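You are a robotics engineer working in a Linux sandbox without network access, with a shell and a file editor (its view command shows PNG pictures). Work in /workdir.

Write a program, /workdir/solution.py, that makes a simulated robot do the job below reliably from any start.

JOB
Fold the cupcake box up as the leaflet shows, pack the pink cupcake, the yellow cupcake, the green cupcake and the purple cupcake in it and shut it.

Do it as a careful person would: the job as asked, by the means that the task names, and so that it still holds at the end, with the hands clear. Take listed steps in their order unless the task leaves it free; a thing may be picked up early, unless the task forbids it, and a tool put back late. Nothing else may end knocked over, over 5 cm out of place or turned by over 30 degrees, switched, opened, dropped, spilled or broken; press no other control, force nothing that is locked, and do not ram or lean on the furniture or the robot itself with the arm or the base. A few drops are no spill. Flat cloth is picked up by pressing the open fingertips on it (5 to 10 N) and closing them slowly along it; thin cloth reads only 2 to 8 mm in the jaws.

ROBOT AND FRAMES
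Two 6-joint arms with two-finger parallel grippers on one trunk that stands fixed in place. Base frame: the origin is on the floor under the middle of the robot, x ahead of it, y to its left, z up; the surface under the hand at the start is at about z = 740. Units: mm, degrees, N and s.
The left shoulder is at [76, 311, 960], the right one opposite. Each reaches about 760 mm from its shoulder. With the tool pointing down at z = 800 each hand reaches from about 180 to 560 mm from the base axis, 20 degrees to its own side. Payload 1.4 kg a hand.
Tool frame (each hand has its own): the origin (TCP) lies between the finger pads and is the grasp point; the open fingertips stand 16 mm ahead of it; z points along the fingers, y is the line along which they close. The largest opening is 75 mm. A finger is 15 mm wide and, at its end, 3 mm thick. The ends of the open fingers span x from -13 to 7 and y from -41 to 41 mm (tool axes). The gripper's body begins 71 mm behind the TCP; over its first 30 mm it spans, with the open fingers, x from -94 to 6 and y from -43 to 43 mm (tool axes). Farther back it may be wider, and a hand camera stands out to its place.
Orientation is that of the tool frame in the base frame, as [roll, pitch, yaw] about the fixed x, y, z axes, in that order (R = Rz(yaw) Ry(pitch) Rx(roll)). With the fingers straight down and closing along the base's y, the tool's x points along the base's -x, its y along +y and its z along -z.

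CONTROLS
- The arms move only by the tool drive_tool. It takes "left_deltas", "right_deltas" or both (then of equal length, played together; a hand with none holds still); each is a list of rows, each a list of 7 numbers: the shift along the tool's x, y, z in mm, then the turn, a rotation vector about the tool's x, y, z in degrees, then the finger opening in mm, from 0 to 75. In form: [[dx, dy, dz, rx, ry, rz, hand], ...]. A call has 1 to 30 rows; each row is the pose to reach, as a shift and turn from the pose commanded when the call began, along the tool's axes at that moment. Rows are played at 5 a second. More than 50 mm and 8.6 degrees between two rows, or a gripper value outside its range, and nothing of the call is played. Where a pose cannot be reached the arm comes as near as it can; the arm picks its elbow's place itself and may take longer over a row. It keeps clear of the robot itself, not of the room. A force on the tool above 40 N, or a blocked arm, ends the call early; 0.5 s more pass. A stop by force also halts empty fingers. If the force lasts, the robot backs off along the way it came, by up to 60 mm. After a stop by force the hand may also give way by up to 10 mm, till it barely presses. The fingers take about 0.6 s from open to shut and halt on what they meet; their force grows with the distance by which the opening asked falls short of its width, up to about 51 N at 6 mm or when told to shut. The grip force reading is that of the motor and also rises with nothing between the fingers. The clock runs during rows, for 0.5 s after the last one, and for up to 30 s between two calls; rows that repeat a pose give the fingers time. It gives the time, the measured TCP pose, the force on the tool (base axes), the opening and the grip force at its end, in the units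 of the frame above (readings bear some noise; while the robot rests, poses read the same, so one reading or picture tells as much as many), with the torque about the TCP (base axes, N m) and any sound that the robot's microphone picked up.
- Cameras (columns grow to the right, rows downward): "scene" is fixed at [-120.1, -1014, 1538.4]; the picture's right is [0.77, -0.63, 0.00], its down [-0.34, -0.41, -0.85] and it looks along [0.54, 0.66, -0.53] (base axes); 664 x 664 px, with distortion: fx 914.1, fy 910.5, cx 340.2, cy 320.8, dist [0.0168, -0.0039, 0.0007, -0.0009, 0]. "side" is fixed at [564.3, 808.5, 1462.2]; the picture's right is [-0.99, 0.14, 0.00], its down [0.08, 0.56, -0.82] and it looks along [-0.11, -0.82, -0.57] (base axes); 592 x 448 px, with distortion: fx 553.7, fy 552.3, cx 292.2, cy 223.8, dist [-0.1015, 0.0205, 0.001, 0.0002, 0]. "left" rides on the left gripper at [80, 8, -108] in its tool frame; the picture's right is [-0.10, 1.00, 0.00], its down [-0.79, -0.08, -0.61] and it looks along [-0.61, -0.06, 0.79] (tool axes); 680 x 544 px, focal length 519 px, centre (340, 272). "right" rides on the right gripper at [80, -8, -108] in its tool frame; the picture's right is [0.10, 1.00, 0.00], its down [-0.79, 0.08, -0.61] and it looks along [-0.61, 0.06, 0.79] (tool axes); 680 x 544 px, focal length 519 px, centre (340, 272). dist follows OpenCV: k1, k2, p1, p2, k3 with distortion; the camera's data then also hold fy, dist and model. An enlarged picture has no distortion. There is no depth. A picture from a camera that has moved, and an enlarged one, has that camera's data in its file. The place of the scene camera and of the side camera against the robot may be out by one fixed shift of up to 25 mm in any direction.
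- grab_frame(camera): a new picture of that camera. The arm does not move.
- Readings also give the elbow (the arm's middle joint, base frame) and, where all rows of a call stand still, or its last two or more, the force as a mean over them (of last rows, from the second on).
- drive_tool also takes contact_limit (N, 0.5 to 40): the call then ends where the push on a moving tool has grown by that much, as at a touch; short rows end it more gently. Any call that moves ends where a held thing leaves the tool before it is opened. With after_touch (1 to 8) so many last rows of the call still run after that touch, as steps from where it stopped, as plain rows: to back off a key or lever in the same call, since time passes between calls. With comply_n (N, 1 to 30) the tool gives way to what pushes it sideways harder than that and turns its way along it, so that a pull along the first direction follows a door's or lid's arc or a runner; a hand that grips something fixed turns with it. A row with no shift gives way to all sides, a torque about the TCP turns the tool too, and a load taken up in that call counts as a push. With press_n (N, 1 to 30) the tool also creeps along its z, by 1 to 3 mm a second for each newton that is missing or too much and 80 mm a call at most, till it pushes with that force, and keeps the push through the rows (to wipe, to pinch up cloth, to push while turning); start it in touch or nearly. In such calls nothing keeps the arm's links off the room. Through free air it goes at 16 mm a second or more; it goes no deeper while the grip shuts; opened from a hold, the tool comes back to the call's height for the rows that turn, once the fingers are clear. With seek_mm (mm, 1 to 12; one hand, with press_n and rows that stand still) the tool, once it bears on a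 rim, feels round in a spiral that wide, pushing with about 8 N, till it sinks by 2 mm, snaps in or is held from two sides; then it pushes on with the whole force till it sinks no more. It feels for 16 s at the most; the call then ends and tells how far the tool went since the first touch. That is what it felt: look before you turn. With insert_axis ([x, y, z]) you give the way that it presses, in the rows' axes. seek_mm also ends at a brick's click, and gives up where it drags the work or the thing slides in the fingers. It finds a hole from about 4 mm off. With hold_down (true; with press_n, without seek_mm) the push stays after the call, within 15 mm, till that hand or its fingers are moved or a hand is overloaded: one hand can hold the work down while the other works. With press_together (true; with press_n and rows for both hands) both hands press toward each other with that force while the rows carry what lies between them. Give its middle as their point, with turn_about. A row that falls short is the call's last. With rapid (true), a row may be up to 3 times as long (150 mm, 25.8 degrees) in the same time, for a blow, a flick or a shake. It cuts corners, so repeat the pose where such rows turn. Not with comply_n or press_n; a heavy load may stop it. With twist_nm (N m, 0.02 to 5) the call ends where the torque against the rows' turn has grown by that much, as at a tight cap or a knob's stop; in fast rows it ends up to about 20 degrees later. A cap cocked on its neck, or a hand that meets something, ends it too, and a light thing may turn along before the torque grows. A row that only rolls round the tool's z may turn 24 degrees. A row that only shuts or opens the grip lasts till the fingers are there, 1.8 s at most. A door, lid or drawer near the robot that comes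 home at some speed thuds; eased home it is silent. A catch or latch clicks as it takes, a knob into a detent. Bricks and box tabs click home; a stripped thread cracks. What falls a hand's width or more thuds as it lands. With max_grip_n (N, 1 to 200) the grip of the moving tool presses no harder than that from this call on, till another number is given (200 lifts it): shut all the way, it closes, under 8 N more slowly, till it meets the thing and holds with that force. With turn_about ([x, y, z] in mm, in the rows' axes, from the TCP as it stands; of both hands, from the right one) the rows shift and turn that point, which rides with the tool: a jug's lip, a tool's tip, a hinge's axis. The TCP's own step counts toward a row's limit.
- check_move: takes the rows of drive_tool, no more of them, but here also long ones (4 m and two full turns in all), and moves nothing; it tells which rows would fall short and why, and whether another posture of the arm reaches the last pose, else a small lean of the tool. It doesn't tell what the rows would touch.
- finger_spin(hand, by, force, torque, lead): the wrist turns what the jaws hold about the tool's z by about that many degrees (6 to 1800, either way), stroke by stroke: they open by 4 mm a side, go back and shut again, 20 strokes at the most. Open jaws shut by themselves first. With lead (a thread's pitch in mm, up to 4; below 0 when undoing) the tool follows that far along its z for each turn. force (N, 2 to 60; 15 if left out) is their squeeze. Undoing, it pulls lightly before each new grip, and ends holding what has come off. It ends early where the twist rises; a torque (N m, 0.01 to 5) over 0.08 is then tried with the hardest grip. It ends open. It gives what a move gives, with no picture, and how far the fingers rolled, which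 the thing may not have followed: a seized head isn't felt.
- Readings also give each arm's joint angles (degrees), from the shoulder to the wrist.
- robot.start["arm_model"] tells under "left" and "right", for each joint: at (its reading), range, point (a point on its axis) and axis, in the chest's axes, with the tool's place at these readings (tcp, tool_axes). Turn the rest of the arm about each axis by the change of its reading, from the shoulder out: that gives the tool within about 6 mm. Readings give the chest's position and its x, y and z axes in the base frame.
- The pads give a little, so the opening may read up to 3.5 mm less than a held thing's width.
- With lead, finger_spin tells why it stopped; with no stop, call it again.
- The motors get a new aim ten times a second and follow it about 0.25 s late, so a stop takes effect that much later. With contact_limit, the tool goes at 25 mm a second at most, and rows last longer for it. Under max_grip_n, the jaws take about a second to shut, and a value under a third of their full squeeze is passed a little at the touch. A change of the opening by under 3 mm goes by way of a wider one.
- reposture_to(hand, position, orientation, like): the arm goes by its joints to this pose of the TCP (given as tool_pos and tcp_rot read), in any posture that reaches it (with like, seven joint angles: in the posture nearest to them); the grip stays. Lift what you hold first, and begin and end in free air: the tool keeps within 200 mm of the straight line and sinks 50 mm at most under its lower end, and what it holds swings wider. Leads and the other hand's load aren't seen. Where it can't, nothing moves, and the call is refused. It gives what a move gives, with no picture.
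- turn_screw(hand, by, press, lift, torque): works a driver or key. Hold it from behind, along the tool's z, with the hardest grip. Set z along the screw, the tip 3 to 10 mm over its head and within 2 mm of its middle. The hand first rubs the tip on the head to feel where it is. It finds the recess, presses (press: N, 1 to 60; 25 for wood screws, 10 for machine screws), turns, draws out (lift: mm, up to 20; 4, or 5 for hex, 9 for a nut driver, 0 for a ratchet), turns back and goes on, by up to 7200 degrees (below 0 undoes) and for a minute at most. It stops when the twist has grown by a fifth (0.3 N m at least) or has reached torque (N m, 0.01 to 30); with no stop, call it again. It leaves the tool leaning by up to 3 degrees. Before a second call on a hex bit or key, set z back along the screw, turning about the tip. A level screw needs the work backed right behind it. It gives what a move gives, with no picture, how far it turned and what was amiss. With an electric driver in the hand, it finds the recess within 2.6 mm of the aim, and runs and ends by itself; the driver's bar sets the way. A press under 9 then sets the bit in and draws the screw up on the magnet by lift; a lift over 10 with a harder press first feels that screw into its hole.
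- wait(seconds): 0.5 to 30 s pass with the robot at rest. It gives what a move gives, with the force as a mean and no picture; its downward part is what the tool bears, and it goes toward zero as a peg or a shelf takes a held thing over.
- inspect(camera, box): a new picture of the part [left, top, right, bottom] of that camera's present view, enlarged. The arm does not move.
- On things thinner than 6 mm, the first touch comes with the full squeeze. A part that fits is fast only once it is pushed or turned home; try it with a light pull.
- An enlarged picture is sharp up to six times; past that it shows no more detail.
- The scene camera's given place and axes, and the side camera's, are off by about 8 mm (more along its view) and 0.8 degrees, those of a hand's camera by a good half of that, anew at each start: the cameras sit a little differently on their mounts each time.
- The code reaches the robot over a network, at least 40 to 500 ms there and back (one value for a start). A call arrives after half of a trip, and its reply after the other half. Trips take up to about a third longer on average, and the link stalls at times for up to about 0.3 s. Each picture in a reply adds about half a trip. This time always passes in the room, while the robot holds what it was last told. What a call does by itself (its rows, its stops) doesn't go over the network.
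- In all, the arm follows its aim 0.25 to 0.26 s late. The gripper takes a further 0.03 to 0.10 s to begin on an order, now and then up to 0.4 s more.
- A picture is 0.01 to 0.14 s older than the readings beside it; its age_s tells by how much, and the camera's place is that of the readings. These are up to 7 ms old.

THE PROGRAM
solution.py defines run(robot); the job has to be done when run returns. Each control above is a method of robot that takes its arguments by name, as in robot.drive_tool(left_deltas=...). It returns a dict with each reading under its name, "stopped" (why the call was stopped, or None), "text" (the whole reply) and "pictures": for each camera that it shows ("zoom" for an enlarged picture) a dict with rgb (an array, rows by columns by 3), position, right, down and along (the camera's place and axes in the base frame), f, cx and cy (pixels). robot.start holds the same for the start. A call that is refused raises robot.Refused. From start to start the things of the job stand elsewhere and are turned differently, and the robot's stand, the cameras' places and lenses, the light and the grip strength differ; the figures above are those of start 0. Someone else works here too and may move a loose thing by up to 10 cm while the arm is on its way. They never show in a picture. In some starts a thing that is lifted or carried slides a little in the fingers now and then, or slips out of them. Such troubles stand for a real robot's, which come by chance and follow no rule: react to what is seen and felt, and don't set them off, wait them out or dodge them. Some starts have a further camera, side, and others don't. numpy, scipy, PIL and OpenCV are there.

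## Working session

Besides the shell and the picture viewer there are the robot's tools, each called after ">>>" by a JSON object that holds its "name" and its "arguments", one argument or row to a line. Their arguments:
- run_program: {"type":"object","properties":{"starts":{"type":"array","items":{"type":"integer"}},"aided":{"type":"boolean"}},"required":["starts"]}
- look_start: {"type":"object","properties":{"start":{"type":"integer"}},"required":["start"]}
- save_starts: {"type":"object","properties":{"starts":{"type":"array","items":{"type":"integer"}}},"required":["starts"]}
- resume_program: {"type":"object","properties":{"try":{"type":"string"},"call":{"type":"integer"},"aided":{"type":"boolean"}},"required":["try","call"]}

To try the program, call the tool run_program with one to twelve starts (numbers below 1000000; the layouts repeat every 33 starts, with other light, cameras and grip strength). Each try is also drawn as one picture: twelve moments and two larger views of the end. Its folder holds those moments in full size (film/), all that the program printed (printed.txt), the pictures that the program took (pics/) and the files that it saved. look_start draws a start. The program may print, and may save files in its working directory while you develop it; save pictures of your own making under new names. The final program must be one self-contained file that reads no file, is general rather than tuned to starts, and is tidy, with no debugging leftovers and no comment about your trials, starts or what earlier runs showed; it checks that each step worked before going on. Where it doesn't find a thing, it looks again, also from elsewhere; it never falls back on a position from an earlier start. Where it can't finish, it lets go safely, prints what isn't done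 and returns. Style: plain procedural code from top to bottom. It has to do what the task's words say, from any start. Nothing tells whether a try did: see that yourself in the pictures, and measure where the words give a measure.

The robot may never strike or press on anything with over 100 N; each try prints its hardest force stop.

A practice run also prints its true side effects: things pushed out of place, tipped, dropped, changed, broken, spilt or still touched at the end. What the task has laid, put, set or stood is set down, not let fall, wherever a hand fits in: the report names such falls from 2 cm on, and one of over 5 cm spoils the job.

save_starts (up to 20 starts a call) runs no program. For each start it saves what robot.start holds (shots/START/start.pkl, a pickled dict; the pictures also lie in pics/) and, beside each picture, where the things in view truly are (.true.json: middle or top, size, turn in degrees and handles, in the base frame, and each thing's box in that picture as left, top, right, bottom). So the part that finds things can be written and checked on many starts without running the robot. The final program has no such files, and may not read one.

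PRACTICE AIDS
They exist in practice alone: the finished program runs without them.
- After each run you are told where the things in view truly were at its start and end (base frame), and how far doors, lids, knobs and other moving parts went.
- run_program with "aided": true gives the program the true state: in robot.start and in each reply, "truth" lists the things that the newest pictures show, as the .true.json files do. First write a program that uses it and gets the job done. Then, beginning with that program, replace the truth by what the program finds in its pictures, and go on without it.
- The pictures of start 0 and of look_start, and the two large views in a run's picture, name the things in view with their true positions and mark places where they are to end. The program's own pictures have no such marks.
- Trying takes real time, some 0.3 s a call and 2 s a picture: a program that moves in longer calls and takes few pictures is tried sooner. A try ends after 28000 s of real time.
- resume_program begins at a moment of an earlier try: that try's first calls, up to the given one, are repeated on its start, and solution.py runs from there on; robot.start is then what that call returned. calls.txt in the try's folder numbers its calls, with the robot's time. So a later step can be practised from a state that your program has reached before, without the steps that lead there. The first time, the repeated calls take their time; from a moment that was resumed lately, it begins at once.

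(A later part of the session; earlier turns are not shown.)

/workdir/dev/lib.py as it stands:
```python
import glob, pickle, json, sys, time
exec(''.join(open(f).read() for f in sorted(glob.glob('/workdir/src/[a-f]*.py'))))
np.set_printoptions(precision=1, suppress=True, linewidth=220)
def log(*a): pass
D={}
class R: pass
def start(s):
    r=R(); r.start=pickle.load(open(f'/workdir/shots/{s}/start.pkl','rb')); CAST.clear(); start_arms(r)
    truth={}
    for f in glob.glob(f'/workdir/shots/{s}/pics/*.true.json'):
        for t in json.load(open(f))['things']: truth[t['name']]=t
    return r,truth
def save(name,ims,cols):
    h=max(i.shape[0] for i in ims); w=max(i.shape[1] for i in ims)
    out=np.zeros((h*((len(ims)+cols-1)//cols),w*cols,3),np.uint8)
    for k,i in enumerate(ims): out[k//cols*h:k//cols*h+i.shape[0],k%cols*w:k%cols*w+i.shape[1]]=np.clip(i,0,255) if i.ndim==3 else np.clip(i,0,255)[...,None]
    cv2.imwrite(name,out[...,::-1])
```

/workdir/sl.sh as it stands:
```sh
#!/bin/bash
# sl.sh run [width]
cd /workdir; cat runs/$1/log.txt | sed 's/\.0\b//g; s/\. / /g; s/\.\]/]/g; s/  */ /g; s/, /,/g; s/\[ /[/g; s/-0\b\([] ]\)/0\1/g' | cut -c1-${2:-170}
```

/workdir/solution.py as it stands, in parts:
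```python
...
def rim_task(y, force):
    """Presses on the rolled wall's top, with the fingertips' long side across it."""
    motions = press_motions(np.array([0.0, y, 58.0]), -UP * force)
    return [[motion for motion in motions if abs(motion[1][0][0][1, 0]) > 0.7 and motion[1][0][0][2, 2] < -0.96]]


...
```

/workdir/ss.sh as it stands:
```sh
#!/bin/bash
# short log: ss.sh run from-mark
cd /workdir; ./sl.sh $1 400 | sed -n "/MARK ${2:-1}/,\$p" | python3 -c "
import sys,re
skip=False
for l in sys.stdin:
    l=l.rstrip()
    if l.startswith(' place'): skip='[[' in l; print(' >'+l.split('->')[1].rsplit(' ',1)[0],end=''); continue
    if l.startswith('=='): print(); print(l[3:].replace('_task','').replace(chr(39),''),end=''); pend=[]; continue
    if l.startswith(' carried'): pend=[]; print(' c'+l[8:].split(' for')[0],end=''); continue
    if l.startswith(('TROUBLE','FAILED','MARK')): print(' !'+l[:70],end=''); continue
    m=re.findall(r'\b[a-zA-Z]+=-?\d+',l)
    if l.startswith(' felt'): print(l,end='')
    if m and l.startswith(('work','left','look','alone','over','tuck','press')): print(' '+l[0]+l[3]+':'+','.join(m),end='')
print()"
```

```bash
cd /workdir; for s in 0 4 14 18; do echo "#### $s"; ./ss.sh 089_start$s 4 | sed 's/ !MARK.*//' | cut -c1-230; done
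```

```text
#### 0

tilt (right wing,55) t1458 > [[440,-120,-150]] c 1 [448 -119 -150] wk:rw=51 lt:rw=27
fold (right wing,104) t1528 > [] wk:rw=102 lt:rw=59,L=-2
tilt (left wing,55) t1569 > [[360,-160,-120],[360,-200,-45]] c 1 [366 -151 -120] c 1 [357 -196 -45] wk:lw=54 lt:B=8,lw=29 lk:B=3
fold (left wing,104) t1676 > [] wk:L=-4,lw=102 lt:L=-2,lw=59
tilt (flap,55) t1710 > [[480,-320,15]] c 1 [478 -318 16] wk:P=55,L=0 lt:P=30
fold (flap,95) t1791 > [] wk:P=98 lt:P=49
squeeze (right wing,172) t1820 > [[520,-440,45]] c 1 [520 -442 45] wk:rw=156 lt:rw=93
squeeze (left wing,172) t1892 > [[480,-200,15]] c 1 [488 -199 15] wk:lw=160 lt:lw=95
raise (50,) t1959 > [[480,-160,15]] c 1 [490 -163 15] wk:P=45,L=12 lt:P=49 lk:B=14
bend () t2035 > [] wk:L=25 lt:L=10 lk:B=41
shut () t2091 > [[400,-80,165]] c 1 [396 -71 164]
shut () t2299 > [[400,-80,165]] lt:B=40 c 1 [406 -81 165] or:B=90,L=57 tk:B=87,P=92,L=84 ps:P=86,L=93
rim (-71,8) t2381 > []
#### 4

tilt (right wing,55) t1746 > [[440,-120,570]] c 1 [453 -117 569] wk:rw=51 lt:rw=27
fold (right wing,104) t1828 > [] wk:rw=102,L=-3 lt:rw=58,L=-2
tilt (left wing,55) t1871 > [[440,-280,690]] c 1 [440 -265 689] wk:lw=50 lt:lw=27
fold (left wing,104) t1955 > [] wk:L=-3,lw=103 lt:lw=59
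tilt (flap,55) t1988 > [[600,-200,750]] c 1 [603 -197 749] wk:L=1,P=54 lt:P=29 lk:rbe=88,lbe=89
fold (flap,95) t2074 > [] wk:P=98 lt:P=49
squeeze (right wing,172) t2104 > [[560,-40,765]] lk:L=-1 c 1 [571 -42 764] wk:rw=159 lt:rw=95
squeeze (left wing,172) t2173 > [[600,-120,840]] c 1 [602 -108 840] wk:lw=162 lt:lw=96
raise (50,) t2242 > [[560,-40,870]] c 1 [570 -45 869] wk:L=12,P=44 lt:P=48 lk:B=14,L=-1
bend () t2315 > [[480,120,885]] c 1 [487 117 884] wk:L=26 lt:rbe=89,L=11 lk:B=41
shut () t2399 > []
shut () t2578 > [] or:B=90,L=59 tk:B=87,L=85,P=92 ps:L=95,P=85
rim (-71,8) t2639 > []
#### 14

tilt (left wing,55) t1619 > [[400,-200,330]] c 1 [396 -193 329] wk:L=-2,lw=54 lt:lw=29
fold (left wing,104) t1694 > [] wk:lw=100 lt:lw=58
tilt (right wing,55) t1731 > [[360,40,225]] c 1 [359 49 226] wk:L=-2,rw=53 lt:rw=29
fold (right wing,104) t1817 > [] wk:rw=101 lt:rw=58
tilt (flap,55) t1859 > [[440,-120,330],[520,-160,390]] c 1 [440 -108 329] c 1 [525 -157 390] wk:L=2,P=53 lt:L=-1,P=28
fold (flap,95) t1966 > [] wk:P=95 lt:P=48
squeeze (right wing,172) t1996 > [[560,-120,420]] c 1 [571 -115 419] wk:rw=152 lt:rw=91
squeeze (right wing,172) t2062 > [] wk:rw=159 lt:rw=95
squeeze (left wing,172) t2104 > [[560,-80,390]] c 1 [569 -78 391] wk:lw=158 lt:lw=95
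raise (50,) t2172 > [[480,-120,375]] c 1 [489 -121 375] wk:L=12,P=44 lt:P=48 lk:B=13,L=-1
bend () t2243 > [] wk:L=24 lt:L=10 lk:B=41
shut () t2301 > [[400,-40,510]] c 1 [400 -30 509]
shut () t2518 > [[400,-40,525]] c 1 [410 -45 524] or:B=90,T=92,I=87,L=52 tk:B=87,L=85,P=92 ps:L=94,P=86
rim (-71,8) t2607 > [] !FAILED shut the box the lid's flap is not tucked in
#### 18

tilt (left wing,55) t1581 > [[360,-200,-375],[400,-240,-390]] c 1 [370 -201 -374] c 1 [392 -232 -389] wk:lw=45 lt:lw=23
fold (left wing,104) t1669 > [] felt 0.1 wk:lw=98 lt:lw=57,L=-2
tilt (right wing,55) t1707 > [[360,0,-495]] c 1 [361 10 -494] wk:rw=52 lt:rw=28
fold (right wing,104) t1794 > [] wk:rw=100 lt:rw=58
tilt (flap,55) t1833 > [[400,-240,-375],[560,-200,-330]] c 1 [393 -232 -375] c 1 [567 -197 -330] wk:P=55 lt:P=29
fold (flap,95) t1942 > [] wk:P=95 lt:P=47
squeeze (left wing,172) t1969 > [[480,-160,-330]] c 1 [491 -158 -330] wk:lw=159 lt:lw=95
squeeze (right wing,172) t2035 > [[600,-200,-240]] lk:L=-2 c 1 [604 -183 -241] wk:rw=156 lt:rw=93
raise (50,) t2103 > [[560,-80,-210]] lk:L=-2 c 1 [568 -89 -212] wk:L=12,P=42 lt:P=46 lk:B=14,L=-1
bend () t2174 > [[520,0,-210]] c 1 [525 -3 -210] wk:B=90,L=26,rbe=90 lt:B=41 lk:L=10
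shut () t2258 > [[440,0,-195]] lt:T=91 c 1 [445 -1 -195]
shut () t2462 > [] or:B=90,L=60 tk:B=87,L=88,P=90 ps:L=95,P=85
rim (-71,8) t2521 > []
```

```bash
cd /workdir; cat src/f_k_look.py; ./sl.sh 089_start14 220 | tail -22
```

```text
# ---------------------------------------------------------------- watching the box

EDGE_PANEL = np.concatenate([np.full(len(points), i) for i, (points, _) in enumerate(EDGES.values())])
EDGE_POINT, EDGE_OUT = (np.vstack(part) for part in zip(*EDGES.values()))
CARRIES = np.array([[not np.allclose(folded(name, {crease: 90.0}), np.eye(4)) for name in PANELS] for crease in CREASES])
LOWS, HIGHS = (np.array(part)[:, :2] for part in zip(*BOUNDS.values()))
SWING = {"ear": (-45, 125), "side": (-4, 110), "front": (-12, 93), "back": (-12, 93), "lid": (-12, 98)}


def expect(name, angle):
    """Notes where a panel stood before it was worked on, and where it should now stand."""
    BOX["worked"].setdefault(name, BOX["angles"][name])
    BOX["angles"][name] = angle


def doubt_all():
    BOX["worked"] = {**BOX["angles"], **BOX["worked"]}


def panel_frames(B, angles):
    """The poses of all panels, for the base at B and an array of the creases' angles."""
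    frames = {"base": np.broadcast_to(B, angles.shape[:-1] + (4, 4))}
    for name, angle in zip(CREASES, np.moveaxis(angles, -1, 0)):
        panel = PANELS[name]
        R = Rotation.from_rotvec(np.multiply.outer(angle, panel["axis"]), degrees=True).as_matrix()
        frames[name] = frames[panel["parent"]] @ pose(R, panel["crease"] - R @ panel["crease"])
    return np.stack(list(frames.values()), -3)


def edge_view(view, middle):
    """A view at about a pixel a millimetre, with the distance to its nearest edge in each of eight directions."""
    scale = min(1.0, 1.25 * np.linalg.norm(view["C"][:3, 3] - middle) / view["K"][0, 0])
    shrink = np.array([[scale, 0, 0], [0, scale, 0], [0, 0, 1.0]])
    size = [int(length * scale) for length in view["value"].shape[::-1]]

    def small(image):
        return cv2.warpAffine(cv2.GaussianBlur(image.astype(np.float32), (0, 0), 0.4 / scale), shrink[:2], size)

    warm, red = np.moveaxis(view["colour"], -1, 0)
    brown = np.clip((warm - 0.05) / 0.42, 0.0, 1.0) * np.clip(2.0 - (0.4 * warm - red) / 0.042, 0.0, 1.0)
    shade, brown, seen = map(small, (np.log(view["value"] + 12.0), brown, view["seen"]))
    layers = cv2.GaussianBlur(np.dstack([shade, brown * 0.3, shade * 0]), (0, 0), 0.7)
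    dx, dy = ((cv2.Sobel(layers, -1, *order) * 1000).astype(np.int16) for order in ((1, 0), (0, 1)))
    edges = cv2.Canny(dx, dy, 60, 110, L2gradient=True) > 0
    twice = cv2.GaussianBlur(np.dstack([(dx * 1.0 * dx - dy * 1.0 * dy).sum(-1), (2.0 * dx * dy).sum(-1)]), (0, 0), 1.5)
    direction = np.arctan2(twice[..., 1], twice[..., 0]) * 4.0 / np.pi
    distances = [cv2.distanceTransform((~edges | (np.abs((direction - i + 4.0) % 8.0 - 4.0) > 0.9)).astype(np.uint8), cv2.DIST_L2, 3) for i in range(8)]
    return {"camera": view["camera"], "K": shrink @ view["K"], "C": view["C"], "first C": view["C"], "shade": shade, "brown": brown,
            "seen": seen > 0.99, "card": np.clip(4.0 * brown - 2.0, -1.0, 1.0) * (seen > 0.99), "distances": np.array(distances)}


def nearest(image, pixels, layer=...):
    """An image's values at these pixels; zero outside it."""
    height, width = image.shape[-2:]
    columns, rows = np.moveaxis((pixels + 0.5).astype(int), -1, 0)
    return image[layer, rows.clip(0, height - 1), columns.clip(0, width - 1)] * ((rows > 0) & (rows < height) & (columns > 0) & (columns < width))


def contours(view, frames, picked):
    """The picked points of the panels' edges as a camera sees them, and the way across each edge in the picture.

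    Also tells which of them show as an edge, and which of those have no more of the box behind them."""
    eye, own = view["C"][:3, 3], frames[..., EDGE_PANEL[picked], :3, :]
    points, out = (np.einsum("...ij,...j", own[..., :3], local[picked]) for local in (EDGE_POINT, EDGE_OUT))
    points, up = points + own[..., 3], own[..., 2]
    across = np.cross(np.cross(up, out), points - eye)
    length = np.linalg.norm(across, axis=-1, keepdims=True)
    across *= np.where((across * out).sum(-1, keepdims=True) < 0, -1, 1) / length
    points += up * np.tanh(8.0 * (across * up).sum(-1, keepdims=True)) * CARD / 2
    rays = points + 2.5 * across - eye
    distance = np.linalg.norm(rays, axis=-1)
    start = np.einsum("...ij,...i", frames[..., :3, :3], eye - frames[..., :3, 3])[..., None, :]
    local = rays[..., None, :, :] @ frames[..., :3, :3]
    share = (CARD / 2 - start[..., 2]) / (local[..., 2] + 1e-9)
    hits = start[..., :2] + local[..., :2] * share[..., None]
    hit = ((hits > LOWS[:, None] - 1.0) & (hits < HIGHS[:, None] + 1.0)).all(-1) & (np.arange(len(PANELS))[:, None] != EDGE_PANEL[picked])
    behind = (np.where(hit, share, np.inf).min(-2) - 1.0) * distance
    shown = (behind > 7.0) & (length[..., 0] > 0.4 * distance) & nearest(view["seen"], project(view, points))
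    return points, across, shown, np.isinf(behind)


def in_picture(view, points, across):
    pixels = project(view, points)
    normal = project(view, points + across) - pixels
    return pixels, normal, np.round(np.arctan2(normal[..., 1], normal[..., 0]) * 8.0 / np.pi).astype(int) % 8


def taken_pixels(view, frames, picked):
    """For each direction, the pixels near the picked points that show as edges."""
    points, across, shown, _ = contours(view, frames, picked)
    pixels, _, directions = in_picture(view, points[shown], across[shown])
    taken = np.zeros(view["distances"].shape, bool)
    for (column, row), direction in zip(pixels.astype(int), directions):
        taken[(direction + np.arange(-1, 2)) % 8, max(row - 4, 0):row + 6, max(column - 4, 0):column + 6] = True
    return taken


def edge_support(view, frames, picked, taken=None):
    """For each picked point, how well the picture bears out an edge of card there: 0.6 at best, 0 if it is hidden.

    Edges at taken pixels belong to other panels and bear out nothing."""
    points, across, shown, free = contours(view, frames, picked)
    pixels, normal, direction = in_picture(view, points, across)
    near = np.exp(-0.5 * (nearest(view["distances"], pixels, direction) / 2.0) ** 2)
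    if taken is not None:
        near = np.where(nearest(taken, pixels, direction), np.minimum(near, 0.4), near)
    inside, outside = (nearest(view["card"], pixels + normal * way) for way in (-3.5, 3.5))
    return shown * (near - 0.4 + np.minimum(inside, 0.0) + np.minimum(np.where(free, -0.4 * outside, 0.6 * outside), 0.0)), shown


def outline_fit(view, blur, inner, outer):
    """How well pixels just inside and outside the box's outline part card from what lies behind it."""
    card = cv2.GaussianBlur(view["card"], (0, 0), blur)
    return ((nearest(card, inner) - nearest(card, outer)) * nearest(view["seen"], inner) * nearest(view["seen"], outer)).sum(-1)


def outline_points(view, B, angles, margin):
    """Points just inside and just outside the box's outline in a view, in the box's frame."""
    points, across, shown, free = contours(view, panel_frames(B, angles), slice(None, None, 3))
    return [apply(inverse(B), (points + across * way)[free]) for way in (-margin, margin)]


def locate_box(views, place, angles):
    """The place, near this one if it can be, where the box's panels fall on card and its outline on the card's."""
    def pixels(view, points):
        spots = laid(points, places)
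        return project(view, np.dstack([spots, np.broadcast_to(points[:, 2] + TABLE_Z, spots.shape[:2])]))

    own = panel_frames(np.eye(4), angles)[EDGE_PANEL]
    points = (np.einsum("nij,nj->ni", own[:, :3, :3], EDGE_POINT - 8.0 * EDGE_OUT) + own[:, :3, 3])[::29]
    places = np.indices((27, 55, 36)).reshape(3, -1).T * [20.0, 20.0, 10.0] + [190.0, -600.0, place[2] - 180.0]
    places = places[map_value("table", places) > -40.0]
    score = sum(nearest(cv2.GaussianBlur(view["card"], (0, 0), 8.0), pixels(view, points)).mean(-1) for view in views)
    first = places[(score - 0.25 * np.tanh(way_length(places, place) / 200.0)).argmax()]
    found = []
    for best in (first, place)[:1 + (way_length(first, place) > 30.0)]:
        for size in (7.0, 3.0):
            places = best + (np.indices((11, 11, 7)).reshape(3, -1).T - [5, 5, 3]) * [size, size, 0.4 * size]
            outlines = [outline_points(view, place_pose(best), angles, size) for view in views]
            score = sum(outline_fit(view, 0.7 * size, *(pixels(view, points) for points in outline)) for view, outline in zip(views, outlines))
            best = places[score.argmax()]
        found.append((score.max(), best))
    return max(found, key=lambda entry: entry[0])[1]


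def steady_view(view, B, angles):
    """Turns a view's camera till the box's outline lies on the card's."""
    shifts = (np.indices((21, 21)).reshape(2, -1).T - 10.0) * 2.0
    pixels = (project(view, apply(B, points)) + shifts[:, None] for points in outline_points(view, B, angles, 4.0))
    right, down = np.degrees(shifts[(outline_fit(view, 2.5, *pixels) - 0.4 * np.linalg.norm(shifts, axis=1)).argmax()] / view["K"][0, 0])
    view["C"] = view["C"] @ pose(rot([down, -right, 0.0]), NO_FORCE)


def scan_creases(views, B, angles, expected, slack):
    """Swings each loose panel, with what it carries, through its range, and keeps the angle that the pictures bear out best.

    Also tells, for each crease, by how much that angle beats any that is well apart from it."""
    angles, leads = angles.copy(), np.full(len(angles), 99.0)
    for i in np.flatnonzero((slack > 1.0) & (np.array(CREASES) != "inner")):
        moving, name = CARRIES[i][EDGE_PANEL], CREASES[i]
        every = 1 + moving.sum() // 60
        values = np.r_[angles[i], np.arange(*SWING.get(name.split()[-1], (-6, 112)), 1.2 if name in ("back", "lid") else 2.5)]
        trials = np.where(np.isin(CREASES, [name, "inner"] if name == "rim" else name), values[:, None], angles)
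        trials[0] = angles
        frames = panel_frames(B, trials)
        score = every * sum(edge_support(view, frames, np.flatnonzero(moving)[::every], taken_pixels(view, frames[0], ~moving))[0].sum(-1)
                            for view in views)
        score -= 50.0 / slack[i] * np.tanh(np.abs(values - expected[i]) / 20.0)
        score[0] += 2.0
        angles = trials[score.argmax()]
        leads[i] = score.max() - score[np.abs(values - angles[i]) > 9.0].max()
    return angles, leads


def edge_offsets(view, frames, reach):
    """The points at which the box's edges show, the way across, their panels, and how far off the picture has each edge."""
    points, across, shown, free = contours(view, frames, slice(None))
    points, across, free, panels = points[shown], across[shown], free[shown], EDGE_PANEL[shown]
    span = np.arange(-reach - 1.5, reach + 1.6, 0.5)
    along = np.cross(frames[panels, :3, 2], np.einsum("nij,nj->ni", frames[panels, :3, :3], EDGE_OUT[shown]))
    lines = project(view, points[:, None, None] + across[:, None, None] * span[:, None] + along[:, None, None] * np.array([-1.8, 0, 1.8])[:, None, None])
    brown, shade = (sample(view[layer], lines).mean(1) for layer in ("brown", "shade"))
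    rise = np.where(free[:, None], (brown[:, :-4] - brown[:, 4:]) * 0.25, np.abs(shade[:, :-4] - shade[:, 4:]))
    peaks = (rise[:, 1:-1] >= np.maximum(rise[:, :-2], rise[:, 2:])) & (rise[:, 1:-1] > 0.04)
    merit = peaks * np.sqrt(rise[:, 1:-1].clip(0.0)) * np.exp(-(span[3:-3] / reach) ** 2)
    peak = merit.argmax(1)
    before, top, after = (rise[np.arange(len(peak)), peak + i] for i in range(3))
    offsets = span[3:-3][peak] + 0.25 * (before - after) / np.minimum(before - 2.0 * top + after, -1e-6)
    good = peaks.any(1) & nearest(view["seen"], lines[:, 1]).all(1)
    return points[good], across[good], panels[good], offsets[good], free[good]


def settle(views, B, angles, expected, slack, reaches):
    """Fits the base's pose, the creases' angles and a small error of each camera to the edges in the pictures."""
    count = 6 + len(angles)
    spread = np.concatenate([[50.0, 50.0, 1.0, 0.6, 0.6, 20.0], slack,
                             *(np.repeat([0.5, 0.06] if view["camera"] in FIXED else [4.0, 0.9], 3) for view in views)])
    for reach in reaches:
        frames = panel_frames(B, angles)
        off = [[0.0, 0.0, B[2, 3] - TABLE_Z], np.degrees(np.cross(UP, B[:3, 2])), np.clip(angles - expected, -4.0, 4.0)]
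        off += [np.r_[(view["C"] - view["first C"])[:3, 3], rot_vector(view["C"][:3, :3] @ view["first C"][:3, :3].T)] for view in views]
        rows, offsets, trust = [], [], []
        for k, view in enumerate(views):
            points, across, panels, offset, free = edge_offsets(view, frames, reach)
            row = np.zeros((len(points), len(spread)))
            row[:, :6] = np.column_stack([across, np.radians(np.cross(points - B[:3, 3], across))])
            row[:, count + 6 * k:count + 6 * k + 6] = -np.column_stack([across, np.radians(np.cross(points - view["C"][:3, 3], across))])
            for i, (name, frame) in enumerate(zip(CREASES, frames[1:])):
                lever = np.cross(points - apply(frame, PANELS[name]["crease"]), across)
                row[:, 6 + i] = np.radians(lever @ frame[:3, :3] @ PANELS[name]["axis"]) * CARRIES[i][panels]
            rows.append(row), offsets.append(offset), trust.append(np.where(free, 0.3, 0.1))
        rows, offsets, trust, x = np.vstack(rows), np.concatenate(offsets), np.concatenate(trust), np.zeros(len(spread))
        for _ in range(4):
            weighted = rows.T * trust / (1.0 + ((offsets - rows @ x) / (0.25 * reach)) ** 2)
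            normal = weighted @ rows + np.diag(spread ** -2.0)
            x = np.linalg.solve(normal, weighted @ offsets - np.concatenate(off) / spread ** 2)
        B, angles = shift(x[:3]) @ turn(B[:3, 3], x[3:6]) @ B, angles + x[6:count]
        for view, change in zip(views, x[count:].reshape(-1, 6)):
            view["C"] = shift(change[:3]) @ turn(view["C"][:3, 3], change[3:]) @ view["C"]
    return B, angles, np.sqrt(np.diag(np.linalg.inv(normal)))[:count]


def fit_box(views, guess):
    """The share of the box's edges that these views bear out, its place and angles, and the panels still in doubt."""
    expected = np.array([guess[name] for name in CREASES])
    slack = np.array([0.1 if name in BOX["held"] else 8.0 if name in BOX["worked"] else 2.5 for name in CREASES])
    views = [edge_view(view, place_pose(BOX["place"])[:3, 3]) for view in views]
    B, angles = place_pose(locate_box(views, BOX["place"], expected)), expected; D["coarse"] = B
    for view in views:
        if view["camera"] not in FIXED:
            steady_view(view, B, angles)
    B, angles, _ = settle(views, B, angles, expected, slack, (9.0, 7.0, 5.0))
    for reaches in ((5.0, 4.0, 3.0), (4.0, 3.0, 2.5, 2.5)):
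        angles, leads = scan_creases(views, B, angles, expected, slack)
        B, angles, doubts = settle(views, B, angles, expected, slack, reaches)
    support, shown = np.sum([edge_support(view, panel_frames(B, angles), slice(None)) for view in views], axis=0); D["fit"] = (views, B, angles, doubts, support, shown, leads)
    place = np.array([*B[:2, 3], BOX["place"][2] + wrap(bearing(B[:3, 0]) - BOX["place"][2])])
    hidden = {"rim", "inner"} | (set(CREASES) if angles[CREASES.index("lid")] > 75.0 else BOX["held"])
    unsure = [name for name, lead, doubt in zip(CREASES, leads, doubts[6:]) if name in BOX["worked"].keys() - hidden and (lead < 15.0 or doubt > 1.6)]
    return support.sum() / (shown.sum() + 30.0) + 0.4, place, dict(zip(CREASES, angles.tolist())), unsure


def best_fit(views):
    """Fits the box as it should now be and, if that is not borne out, as it was before the work, and as half done."""
    fits, before = [], {**BOX["angles"], **BOX["worked"]}
    for share in (1.0, 0.0, 0.5):
        fits.append(fit_box(views, {name: before[name] + share * (angle - before[name]) for name, angle in BOX["angles"].items()}))
        if fits[-1][0] > 0.77 or before == BOX["angles"]:
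            break
    return max(fits, key=lambda fit: fit[0])


def surroundings(margin):
    points = apply(place_pose(BOX["place"]), box_points(BOX["angles"]))
    return np.vstack([points + way * margin for way in (X, Y, UP / 2, -X, -Y)])


def box_views(robot, target, shunned, margin):
    """Views of the box from all cameras, the hands' from places other than the shunned ones."""
    for hand in SIDE:
        try:
            park(robot, hand, target, shunned)
        except Trouble as trouble:
            print("While looking,", trouble)
    views = [grab(robot, camera) if camera in ARM else enlarge(robot, camera, surroundings(margin)) for camera in CAMERAS]
    return [view for view in views if view is not None]


def look(robot):
    """Finds where the box is and how its panels stand. While that is in doubt, the hands look again from elsewhere."""
    views, target, shunned, margin = [], None, [], 50.0
    for _ in range(6):
        views += box_views(robot, target, shunned, margin)
        quality, place, angles, unsure = best_fit(views); log("   fit q%.2f" % quality, unsure, "moved %.0f" % way_length(place, BOX["place"])) if unsure or quality < 0.75 or way_length(place, BOX["place"]) > 60.0 else None
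        strayed = way_length(place, BOX["place"]) > 60.0
        if quality > 0.5:
            BOX["place"] = place
        if quality < 0.66:
            shunned = [view["C"][:3, 3] for view in views if view["camera"] in ARM] if margin > 50.0 else []
            views, margin = [], 250.0
            doubt_all()
        elif strayed or margin > 50.0:
            views, margin, BOX["angles"] = [], 50.0, angles
        elif unsure and len(views) < 3 * len(CAMERAS):
            shunned = [view["C"][:3, 3] for view in views if view["camera"] in ARM]
            target = apply(place_pose(place), box_points(angles, unsure).mean(0))
        else:
            BOX["angles"], BOX["worked"] = angles, {}
            return
    raise Trouble("the box is not to be seen")
take t2533 l [79 -40 37] e [-1 0 2] F [-2 0 -1] w2 box(405,-35,742,148 t1) B=40 pi(396,6,765 t1) ye(362,-45,765 t1) gr(414,-81,765 t1) pu(450,-29,765 t1) 
work t2535 l [80 -40 36] e [-6 1 1] F [1 -1 -1] w2 box(411,-50,742,164 t0) pi(391,-14,765 t0) ye(372,-72,765 t0) gr(432,-92,765 t0) 
left t2537 l [87 -59 76] e [1 1 -6] F [2 0 1] w40 box(411,-50,741,164 t0) 
look n72 c890 t2541 
 carried 1 [410 -45 524] for [400 -40 525]
 way right [5,6] margin 15
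hold t2555 l [0 -92 47] e [-1 1 1] F [0 0 1] w0 
over t2577 r [-2 63 68] e [0 1 2] F [1 0 -1] w63 box(412,-44,741,163 t0) B=90 T=92 I=87 L=52 pi(393,-6,764 t0) ye(373,-65,764 t0) gr(433,-86,764 t0) pu(455,-26,764 t0) 
reach t2580 l [1 -84 148] e [-1 1 -2] F [1 1 0] w0 
tuck t2589 r [-2 56 55] e [0 -2 0] F [0 0 -2] w59 l [2 -86 69] e [3 2 -4] F [-2 -1 1] w0 box(411,-44,741,164 t0) B=87 L=85 P=92 
press t2595 r [-3 57 111] e [0 0 -3] F [-1 0 1] w74 box(407,-50,741,164 t0) L=94 P=86 pi(387,-12,764 t0) ye(368,-73,764 t0) gr(428,-92,764 t0) pu(450,-31,764 t0) 
look n73 c908 P~70(86) t2607 
== rim_task (-71,8) t2607
 place [406 -47 524] -> [] 0.1s
 way left [14] margin 16
near t2621 l [2 -74 57] e [2 0 -3] F [-2 1 -6] w0 
work t2621 l [2 -74 57] e [2 0 -3] F [-2 1 -6] w0 
left t2625 l [2 -74 118] e [2 0 -6] F [0 0 1] w0 
look n74 c918 P~70(86) t2629 
FAILED shut the box the lid's flap is not tucked in
end t2629 l [244 -281 357] e [0 -1 -3] F [0 0 -1] w75 r [86 279 355] e [0 0 1] F [0 0 1] w74 
MARK end call 918 t2629 {'drive_tool': (593,1106),'grab_frame': (164,143),'inspect': (132,122),'wait': (29,122)} cpu 344
```

```bash
cd /workdir; for s in 4 7 9 0; do echo "## $s"; ./sl.sh 089_start$s 260 | sed -n '/== rim_task/,$p' | grep " T=\|^== rim\|^== shut" | sed -E 's/ e \[[^]]*\]//g; s/box\([^)]*\)//; s/(pi|ye|gr|pu)\([^)]*\) //g' | cut -c1-150; done; grep -c click runs/089_start4/log.txt; grep click runs/089_start4/log.txt runs/089_start7/log.txt runs/089_start0/log.txt | cut -c1-160
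```

```text
## 4
== rim_task (-76,25) t1694
near t1733 r [2 -77 53] F [0 0 -22] w0  I=99 T=80 
== shut_task () t2399
== shut_task () t2578
== rim_task (-71,8) t2639
## 7
== rim_task (-76,25) t1496
alone t1527 r [2 -80 20] F [1 -1 -1] w8  T=77 I=104 
alone t1530 r [2 -79 19] F [1 0 -1] w9  T=79 I=101 
== rim_task (-76,25) t1538
near t1549 r [-3 -78 55] F [0 0 -21] w0  T=81 I=98 
== shut_task () t2225
== shut_task () t2415
== rim_task (-71,8) t2474
## 9
== rim_task (-76,25) t1261
near t1272 r [-3 -72 53] F [0 -1 -24] w0 T=90 I=89 
left t1603 r [-55 -82 79] F [-1 0 0] w40  T=88 L=-1 P=27 
== shut_task () t1947
== shut_task () t2091
== rim_task (-71,8) t2149
## 0
== rim_task (-76,25) t1435
near t1450 r [4 -79 54] F [-1 -1 -23] w0 T=91 I=88 
== shut_task () t2091
== shut_task () t2299
== rim_task (-71,8) t2381
1
runs/089_start4/log.txt:   ODD ['heard: click, click']
runs/089_start7/log.txt:   ODD ['heard: click, click']
runs/089_start0/log.txt:   ODD ['heard: click, click']
```

View /workdir/runs/089_start4/film.png

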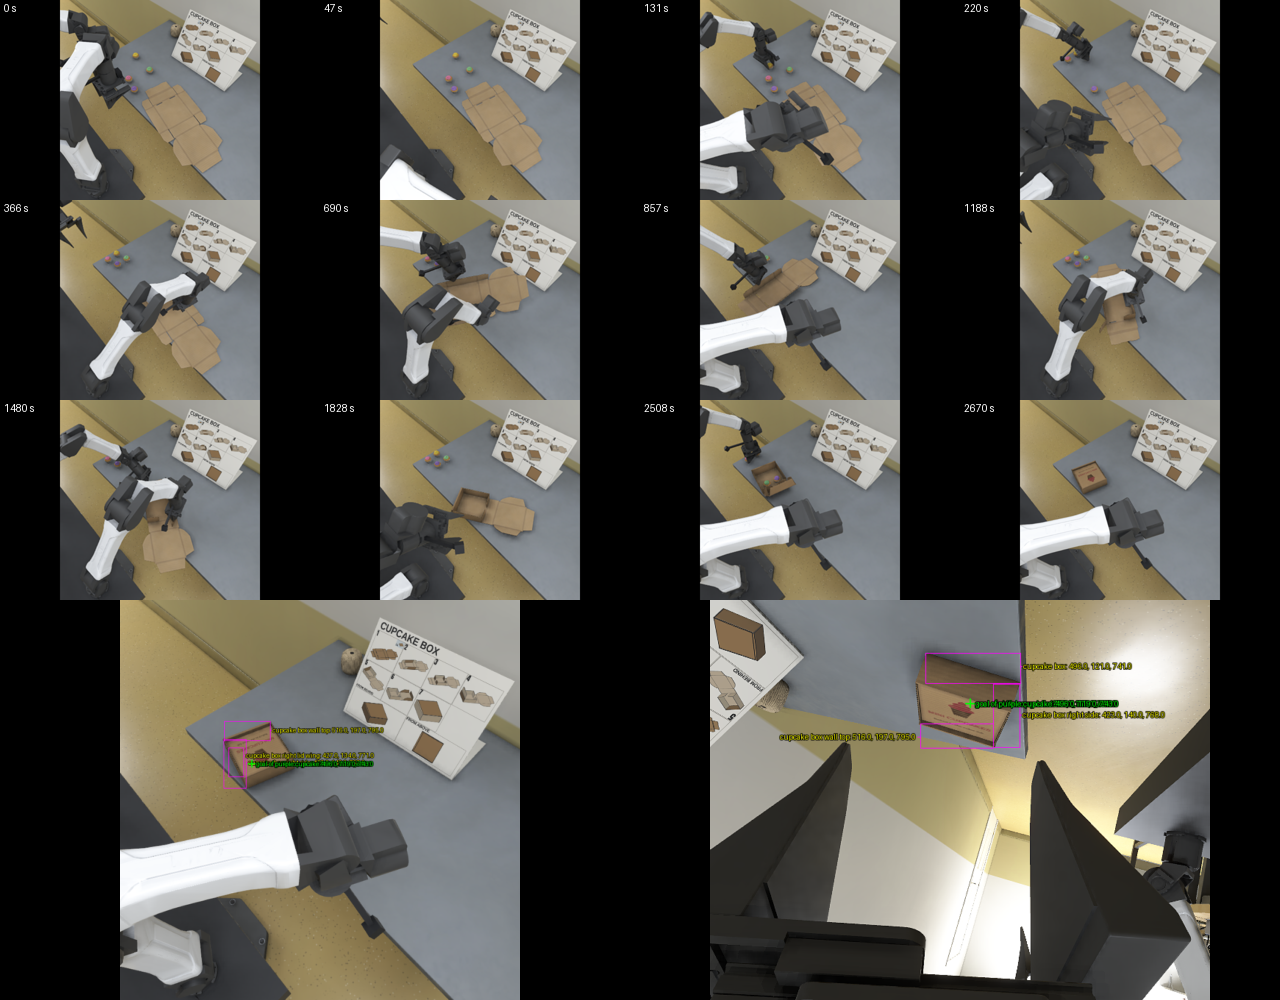

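```bash
cd /workdir; for d in runs/08[4-9]_start*; do ./sl.sh ${d:5} 260 | grep -A12 "^== rim_task (-76" | grep "^near.* w0\|click" | grep -v "w40" | sed -E 's/box\([^)]*\)//; s/(pi|ye|gr|pu)\([^)]*\) //g; s/ t[0-9]+//' | tr '\n' '|' | sed "s/^/${d:5} /" | cut -c1-230; echo; done | grep near
```

```text
084_start1  ODD ['heard: click,click']|near l [4 -74 52] e [4 2 -7] F [-1 0 -21] w0 T=95 I=85 |
084_start13  ODD ['heard: click,click']|near l [2 -73 54] e [2 3 -4] F [0 -1 -25] w0 T=95 I=86 |
084_start7  ODD ['heard: click,click']|near r [3 -74 52] e [3 2 -7] F [-1 -1 -21] w0 T=94 I=86 |
088_start0  ODD ['heard: click,click']|near l [4 -76 52] e [3 2 -6] F [1 0 -22] w0 T=91 I=88 |
088_start11  ODD ['heard: click,click']|near r [-4 -76 55] e [-3 2 -3] F [0 0 -24] w0 T=89 I=90 |
088_start14  ODD ['heard: click,click']|near l [0 -78 53] e [2 2 -5] F [1 -1 -23] w0 T=89 I=90 |
088_start2  ODD ['heard: click,click']|near r [2 -69 51] e [2 6 -9] F [-1 -1 -21] w0 F=90 T=93 I=86 |
088_start3  ODD ['heard: click,click']|near r [-1 -74 53] e [-2 3 -5] F [0 0 -23] w0 T=90 I=89 |
088_start4  ODD ['heard: click,click']|near l [1 -77 53] e [4 0 -5] F [-1 0 -24] w0 I=88 T=92 |
088_start5  ODD ['heard: click,click']|near r [2 -68 54] e [-1 3 -4] F [1 0 -21] w0 T=94 I=86 |
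089_start0  ODD ['heard: click,click']|near r [4 -79 54] e [3 -2 -4] F [-1 -1 -23] w0 T=91 I=88 |
089_start14  ODD ['heard: click,click']|near r [-2 -69 53] e [-2 3 -5] F [0 0 -22] w0 T=94 I=86 |
089_start18  ODD ['heard: click,click']|near r [0 -70 53] e [-1 1 -5] F [0 -1 -23] w0 T=91 I=88 |
089_start4  ODD ['heard: click,click']|near r [2 -77 53] e [3 -1 -6] F [0 0 -22] w0  I=99 T=80 |
089_start7 near r [-3 -78 56] e [-4 -3 -4] F [2 0 -22] w0 | ODD ['heard: click,click']|near r [-3 -78 55] e [-3 -3 -4] F [0 0 -21] w0  T=81 I=98 |
089_start9  ODD ['heard: click,click']|near r [-3 -72 53] e [-2 4 -5] F [0 -1 -24] w0 T=90 I=89 |
```

```bash
cd /workdir; cat src/e_plan.py
```

```text
# ---------------------------------------------------------------- choosing where and how to work

# A motion is a list of phases, a phase a list of steps, all in the frame of the box's base.
# A task is a list of the motions that one hand could do, or two such lists: the worker's and the helper's.

BOX = {"place": None, "angles": {}, "clicks": 0, "aside": set(), "goal": np.zeros(3), "shunned": [], "forked": None, "over": {}, "upright": set(),
       "worked": {}, "held": set()}


def stacked(motions):
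    rows = [[s for phase in motion for s in phase] for motion in motions]
    return [np.array([[s[i] for s in row] for row in rows]) for i in range(4)] + [sum(map(len, motions[0][:5]))]


def room_around(balls, cakes=None):
    """How far an arm's balls are from the table, the things that stand about and the cupcakes."""
    height = balls[..., 2] - TABLE_Z
    room = np.minimum(height, map_value("tall", balls) + 0.4 * height - 20.0)
    for cake in CAKES.values() if cakes is None else cakes:
        room = np.minimum(room, np.linalg.norm(balls - cake - UP * CAKE, axis=-1) - CAKE)
    return room - RADII


def ease(hand, stack, B, cakes=None):
    """For each motion, how far it stays from all that limits the arm, and the balls of the arm along it."""
    T, force = B @ stack[0], stack[2] @ B[:3, :3].T
    q = joints_at(hand, T)
    margin = np.minimum(q - LOW, HIGH - q).min((-1, -2))
    margin = np.minimum(margin, (q[..., 2].min(-1) - 26.0) / 2)
    balls = np.zeros((len(q), 2 * q.shape[1], len(RADII), 3))
    near = margin > 0
    if near.any():
        q, bend = q[near], give(hand, (T[near], stack[1][near], force[near], stack[3][near]))
        lead = np.linalg.norm((chain(hand, q + bend)[0] - chain(hand, q)[0])[..., :3, 3], axis=-1).max(-1)
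        support = np.where(force[near][..., 2] < -6.5, map_value("table", tip_of(T[near])), 99.0).min(-1)
        q = np.concatenate([q, q + bend - ARM[hand]["offsets"]], 1)
        balls[near] = arm_balls(hand, q)
        room = room_around(balls[near][:, :T.shape[1]], cakes)
        strain = np.abs(bend).max((-1, -2))
        margins = [joint_margin(hand, q).min(-1), room.min((-1, -2)), 4.0 * (15.0 - strain), (116.0 - lead) / 2, support - 12.0]
        margin[near] = np.min(margins, axis=0).clip(max=16.0) - 0.1 * strain
    return margin, balls[:, np.arange(balls.shape[1]) % T.shape[1] < stack[4]]


def best_way(stacks, B, workers):
    """The margin, the worker and the motion of each hand that suit a task best with the box at B."""
    best = (-99.0, None, None)
    for worker in workers:
        margin, balls = ease(worker, stacks[0], B)
        if len(stacks) == 1 or margin.max() <= max(best[0], 0.0):
            best = max(best, (margin.max() - 50.0 * (len(stacks) - 1), worker, [margin.argmax()]), key=lambda way: way[0])
            continue
        other, other_balls = ease(OTHER[worker], stacks[1], B)
        for i in np.argsort(-margin)[:6]:
            for j in np.argsort(-other):
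                if min(margin[i], other[j]) <= max(best[0], 0.0):
                    break
                gap = arms_gap(balls[i], other_balls[j]) / 3.0 - 10.0
                best = max(best, (min(margin[i], other[j], gap), worker, [i, j]), key=lambda way: way[0])
    return best


def box_points(angles, names=PANELS):
    return np.vstack([apply(folded(name, angles), PANELS[name]["outline"]) for name in names])


def laid(points, places):
    """Where points of the box lie on the table, for each of these places."""
    spots = (points[:, 0] + 1j * points[:, 1]) * np.exp(1j * np.radians(places[..., 2:])) + places[..., :1] + 1j * places[..., 1:2]
    return np.stack([spots.real, spots.imag], -1)


def off_the_robot(*states):
    """A test of places: whether the box, in each of these states, keeps off the robot's shoulder plate."""
    points = np.vstack([apply(move, box_points(angles)) for move, angles in states])
    return lambda places: laid(points[points[:, 2] > 75.0], places)[..., 0].min(-1, initial=999.0) > 192.0


def box_room(places, resting=np.zeros((0, 3))):
    """For each place, how far the box is from other things, and it and the resting points from the table's edge."""
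    outline = np.vstack([box_points(BOX["angles"]), [[x, y, 0] for x in (-72, 0, 72) for y in range(-50, 100, 40)],
                         apply(folded("lid", BOX["angles"]), [[x, y, 0] for x in (-72, 0, 72) for y in range(150, 300, 40)])])
    points = laid(outline, places)
    reach = 570.0 - np.hypot(places[..., 0] - 60.0, np.abs(places[..., 1]) - 300.0)
    clear = map_value("tall", points)
    for cake in (spot for colour, spot in CAKES.items() if not packed(colour)):
        clear = np.minimum(clear, np.hypot(points[..., 0] - cake[0], points[..., 1] - cake[1]) - CAKE)
    return np.min([clear.min(-1) - 15.0, (points[..., 0] - 130.0 - 55.0 * (outline[:, 2] > 80.0)).min(-1), reach,
                   map_value("table", laid(np.vstack([resting, [[-30, -20, 0], [30, -20, 0], [0, 110, 0]]]), places)).min(-1) - 10.0], axis=0)


GRID_CORNER, GRID_STEP = np.array([240.0, -480.0, 0.0]), np.array([40.0, 40.0, 15.0])
GRID = np.indices((11, 22, 24)).transpose(1, 2, 3, 0) * GRID_STEP + GRID_CORNER


def way_length(a, b):
    return np.linalg.norm((b - a) * [1, 1, 3], axis=-1)


def way_to(goal, room):
    """The places through which the box can slide to the goal, with one corner at most; None if there is no way."""
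    here = BOX["place"]

    def free(a, b, shares):
        cells = (a[..., None, :] + (b - a)[..., None, :] * shares[:, None] - GRID_CORNER) / GRID_STEP
        cells[..., 2] %= 24
        return ndimage.map_coordinates(room, np.moveaxis(cells, -1, 0), order=1, mode="nearest").min(-1)

    least = min(free(here, here, np.zeros(1)) - 2.0, 0.0)
    corners = np.vstack([here, GRID[room[..., :24] > 0]])
    corners[:, 2] = here[2] + wrap(corners[:, 2] - here[2])
    goals = np.column_stack([np.tile(goal[:2], (len(corners), 1)), corners[:, 2] + wrap(goal[2] - corners[:, 2])])
    shares = np.linspace(0.0, 1.0, 13)
    good = np.minimum(free(here, corners, shares), free(corners, goals, shares)) >= least
    if not good.any():
        return None
    i = np.where(good, way_length(here, corners) + way_length(corners, goals) + 100.0 * (np.arange(len(good)) > 0), np.inf).argmin()
    return [corners[i], goals[i]][int(i == 0):]


def best_place(tasks, resting, suits=()):
    """The merit of the best place, a near one where each of these tasks is easy, and the way there; None if there is none."""
    here = BOX["place"]
    stacks = [[stacked(motions) for motions in task] for task in tasks]
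    room = box_room(GRID).clip(max=30.0)
    room = np.concatenate([room, room[..., :1]], -1)
    places = np.vstack([here, GRID[box_room(GRID, resting) > 0]])
    places[:, 2] = here[2] + wrap(places[:, 2] - here[2])
    costs = way_length(here, places) / 120.0 + 2.0
    costs[0] = 0.0 if box_room(here, resting) > -10 else 50.0
    for place in BOX["shunned"]:
        costs += 12.0 * (way_length(np.column_stack([places[:, :2], place[2] + wrap(places[:, 2] - place[2])]), place) < 70.0)
    if not walls_to_hold():
        costs[1:] += np.maximum(np.linalg.norm(places[1:, :2] - WORK[:2], axis=1) - 80.0, 0.0) / 15.0
        costs += np.maximum(np.abs(places[:, 2] - here[2]) - 8.0, 0.0) ** 0.5
    for test in suits:
        costs += 50.0 * ~test(places)
    best = (-30.0, None)
    for i in np.argsort(costs):
        if 12.0 - costs[i] < best[0]:
            break
        merit = 12.0
        for stack in stacks:
            if merit - costs[i] > best[0] and merit > 0:
                merit = min(merit, best_way(stack, place_pose(places[i]), SIDE)[0])
        if merit > 2.0 and merit - costs[i] > best[0]:
            way = way_to(places[i], room) if i else []
            best = best if way is None else (merit - costs[i], way)
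    return best


def cost_of(task):
    """How hard a task is with the box where it is, or a short way off."""
    stacks = [stacked(motions) for motions in task]
    shifts = np.array([[0, 0, 0], [0, 0, 30], [0, 0, -30], [0, 0, 60], [0, 0, -60]])
    places = [BOX["place"]] + [np.r_[WORK[:2], BOX["place"][2]] + change for change in shifts]
    return next((i for i, place in enumerate(places) if best_way(stacks, place_pose(place), SIDE)[0] > 4.0), len(places))


def prepare(task, workers=SIDE):
    """The worker and the motions, in the robot's frame, for a task with the box where it is."""
    B = place_pose(BOX["place"])
    margin, worker, chosen = best_way([stacked(motions) for motions in task], B, workers)
    log("   way", worker, [int(i) for i in chosen or []], "margin %.0f" % margin)
    if margin < 0:
        raise Trouble("the box is out of reach")
    return (worker, *([moved(B, phase) for phase in motions[i]] for motions, i in zip(task, chosen)))
```

```bash
cd /workdir; cat dev/t16.py | head -30; for d in runs/08[4-9]_start*; do ./sl.sh ${d:5} 260 | grep -A12 "^== rim_task (-76" | grep -B1 "^near.* w0\|click" | grep "way\| T=" | sed -E 's/.* way (\w+) \[([0-9]+)\].*/\2/; s/.* T=([0-9]+).*/T\1/' | tr '\n' ' '; done; echo; python - <<'E'
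exec(open('/workdir/solution.py').read().split('# ================= dev harness')[0])
for i,m in enumerate(rim_task(-76,25)[0]): print(i,m[1][0][0][:3,2].round(2),end='; ')
E
```

```text
exec(open('/workdir/dev/lib.py').read())
def at(run,n):
    d=pickle.load(open('/workdir/runs/%s/look%03d.pkl'%(run,n),'rb')); ck=pickle.load(open('/workdir/runs/%s/ck_0.pkl'%run,'rb'))
    for g in ('ARM','BOX'): globals()[g].update(d[g])
    CAKES.clear(); CAKES.update(d['CAKES']); MAP.update(ck['MAP']); CAMERAS.update(ck['CAMERAS']); BOX['shunned']=[]
def show(tag,task,resting=((-60,0,0),(60,0,0)),states=(),suits=()):
    t=time.time(); m,w=best_place([task],np.array(resting),[off_the_robot(box_state(),*states),*suits]); print('  ',tag,[len(x) for x in task],'%.0f'%m,w is not None and np.round(w).tolist(),'%.0fs'%(time.time()-t))
if __name__=='__main__':
  for run,n in (('088_start4',54),('088_start4',56),('088_start14',56),('088_start0',51),('088_start5',58)):
    at(run,n); print(run,n,BOX['place'].round(),{k:round(v) for k,v in BOX['angles'].items() if k in('flap','back','lid')})
    show('raise',raise_task(50.),states=[box_state(back=25.),box_state(back=50.)]); show('ear',ear_task('right back ear',155.))
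    BOX['angles'].update(back=41.,lid=10.); show('shut',shut_task(),UNDER_TRAY,suits=[suits_packing])
  for run,n in (('088_start4',31),('088_start14',35)):
    at(run,n); BOX['angles']['front']=0.; show('tiltF',tilt_task('front',32.),across('front',0,30),tipped('front',32.))
  at('088_start16',8); print(best_transfer(CAKES['purple'],np.array([560,120,740.]),[s for c,s in CAKES.items() if c!='purple']))
3 T95 5 T95 6 T94 1 T91 1 T89 5 T89 6 T93 1 T90 3 T92 1 T94 0 T91 1 T94 1 T91 14 T80 14 14 T81 1 T90 
0 [ 0.  0. -1.]; 1 [ 0.  0. -1.]; 2 [-0.24  0.   -0.97]; 3 [-0.24  0.   -0.97]; 4 [-0.17 -0.17 -0.97]; 5 [-0.17 -0.17 -0.97]; 6 [-0.   -0.24 -0.97]; 7 [-0.   -0.24 -0.97]; 8 [ 0.17 -0.17 -0.97]; 9 [ 0.17 -0.17 -0.97]; 10 [ 0.24 -0.   -0.97]; 11 [ 0.24 -0.   -0.97]; 12 [ 0.17  0.17 -0.97]; 13 [ 0.17  0.17 -0.97]; 14 [ 0.    0.24 -0.97]; 15 [ 0.    0.24 -0.97]; 16 [-0.17  0.17 -0.97]; 17 [-0.17  0.17 -0.97]; 
```

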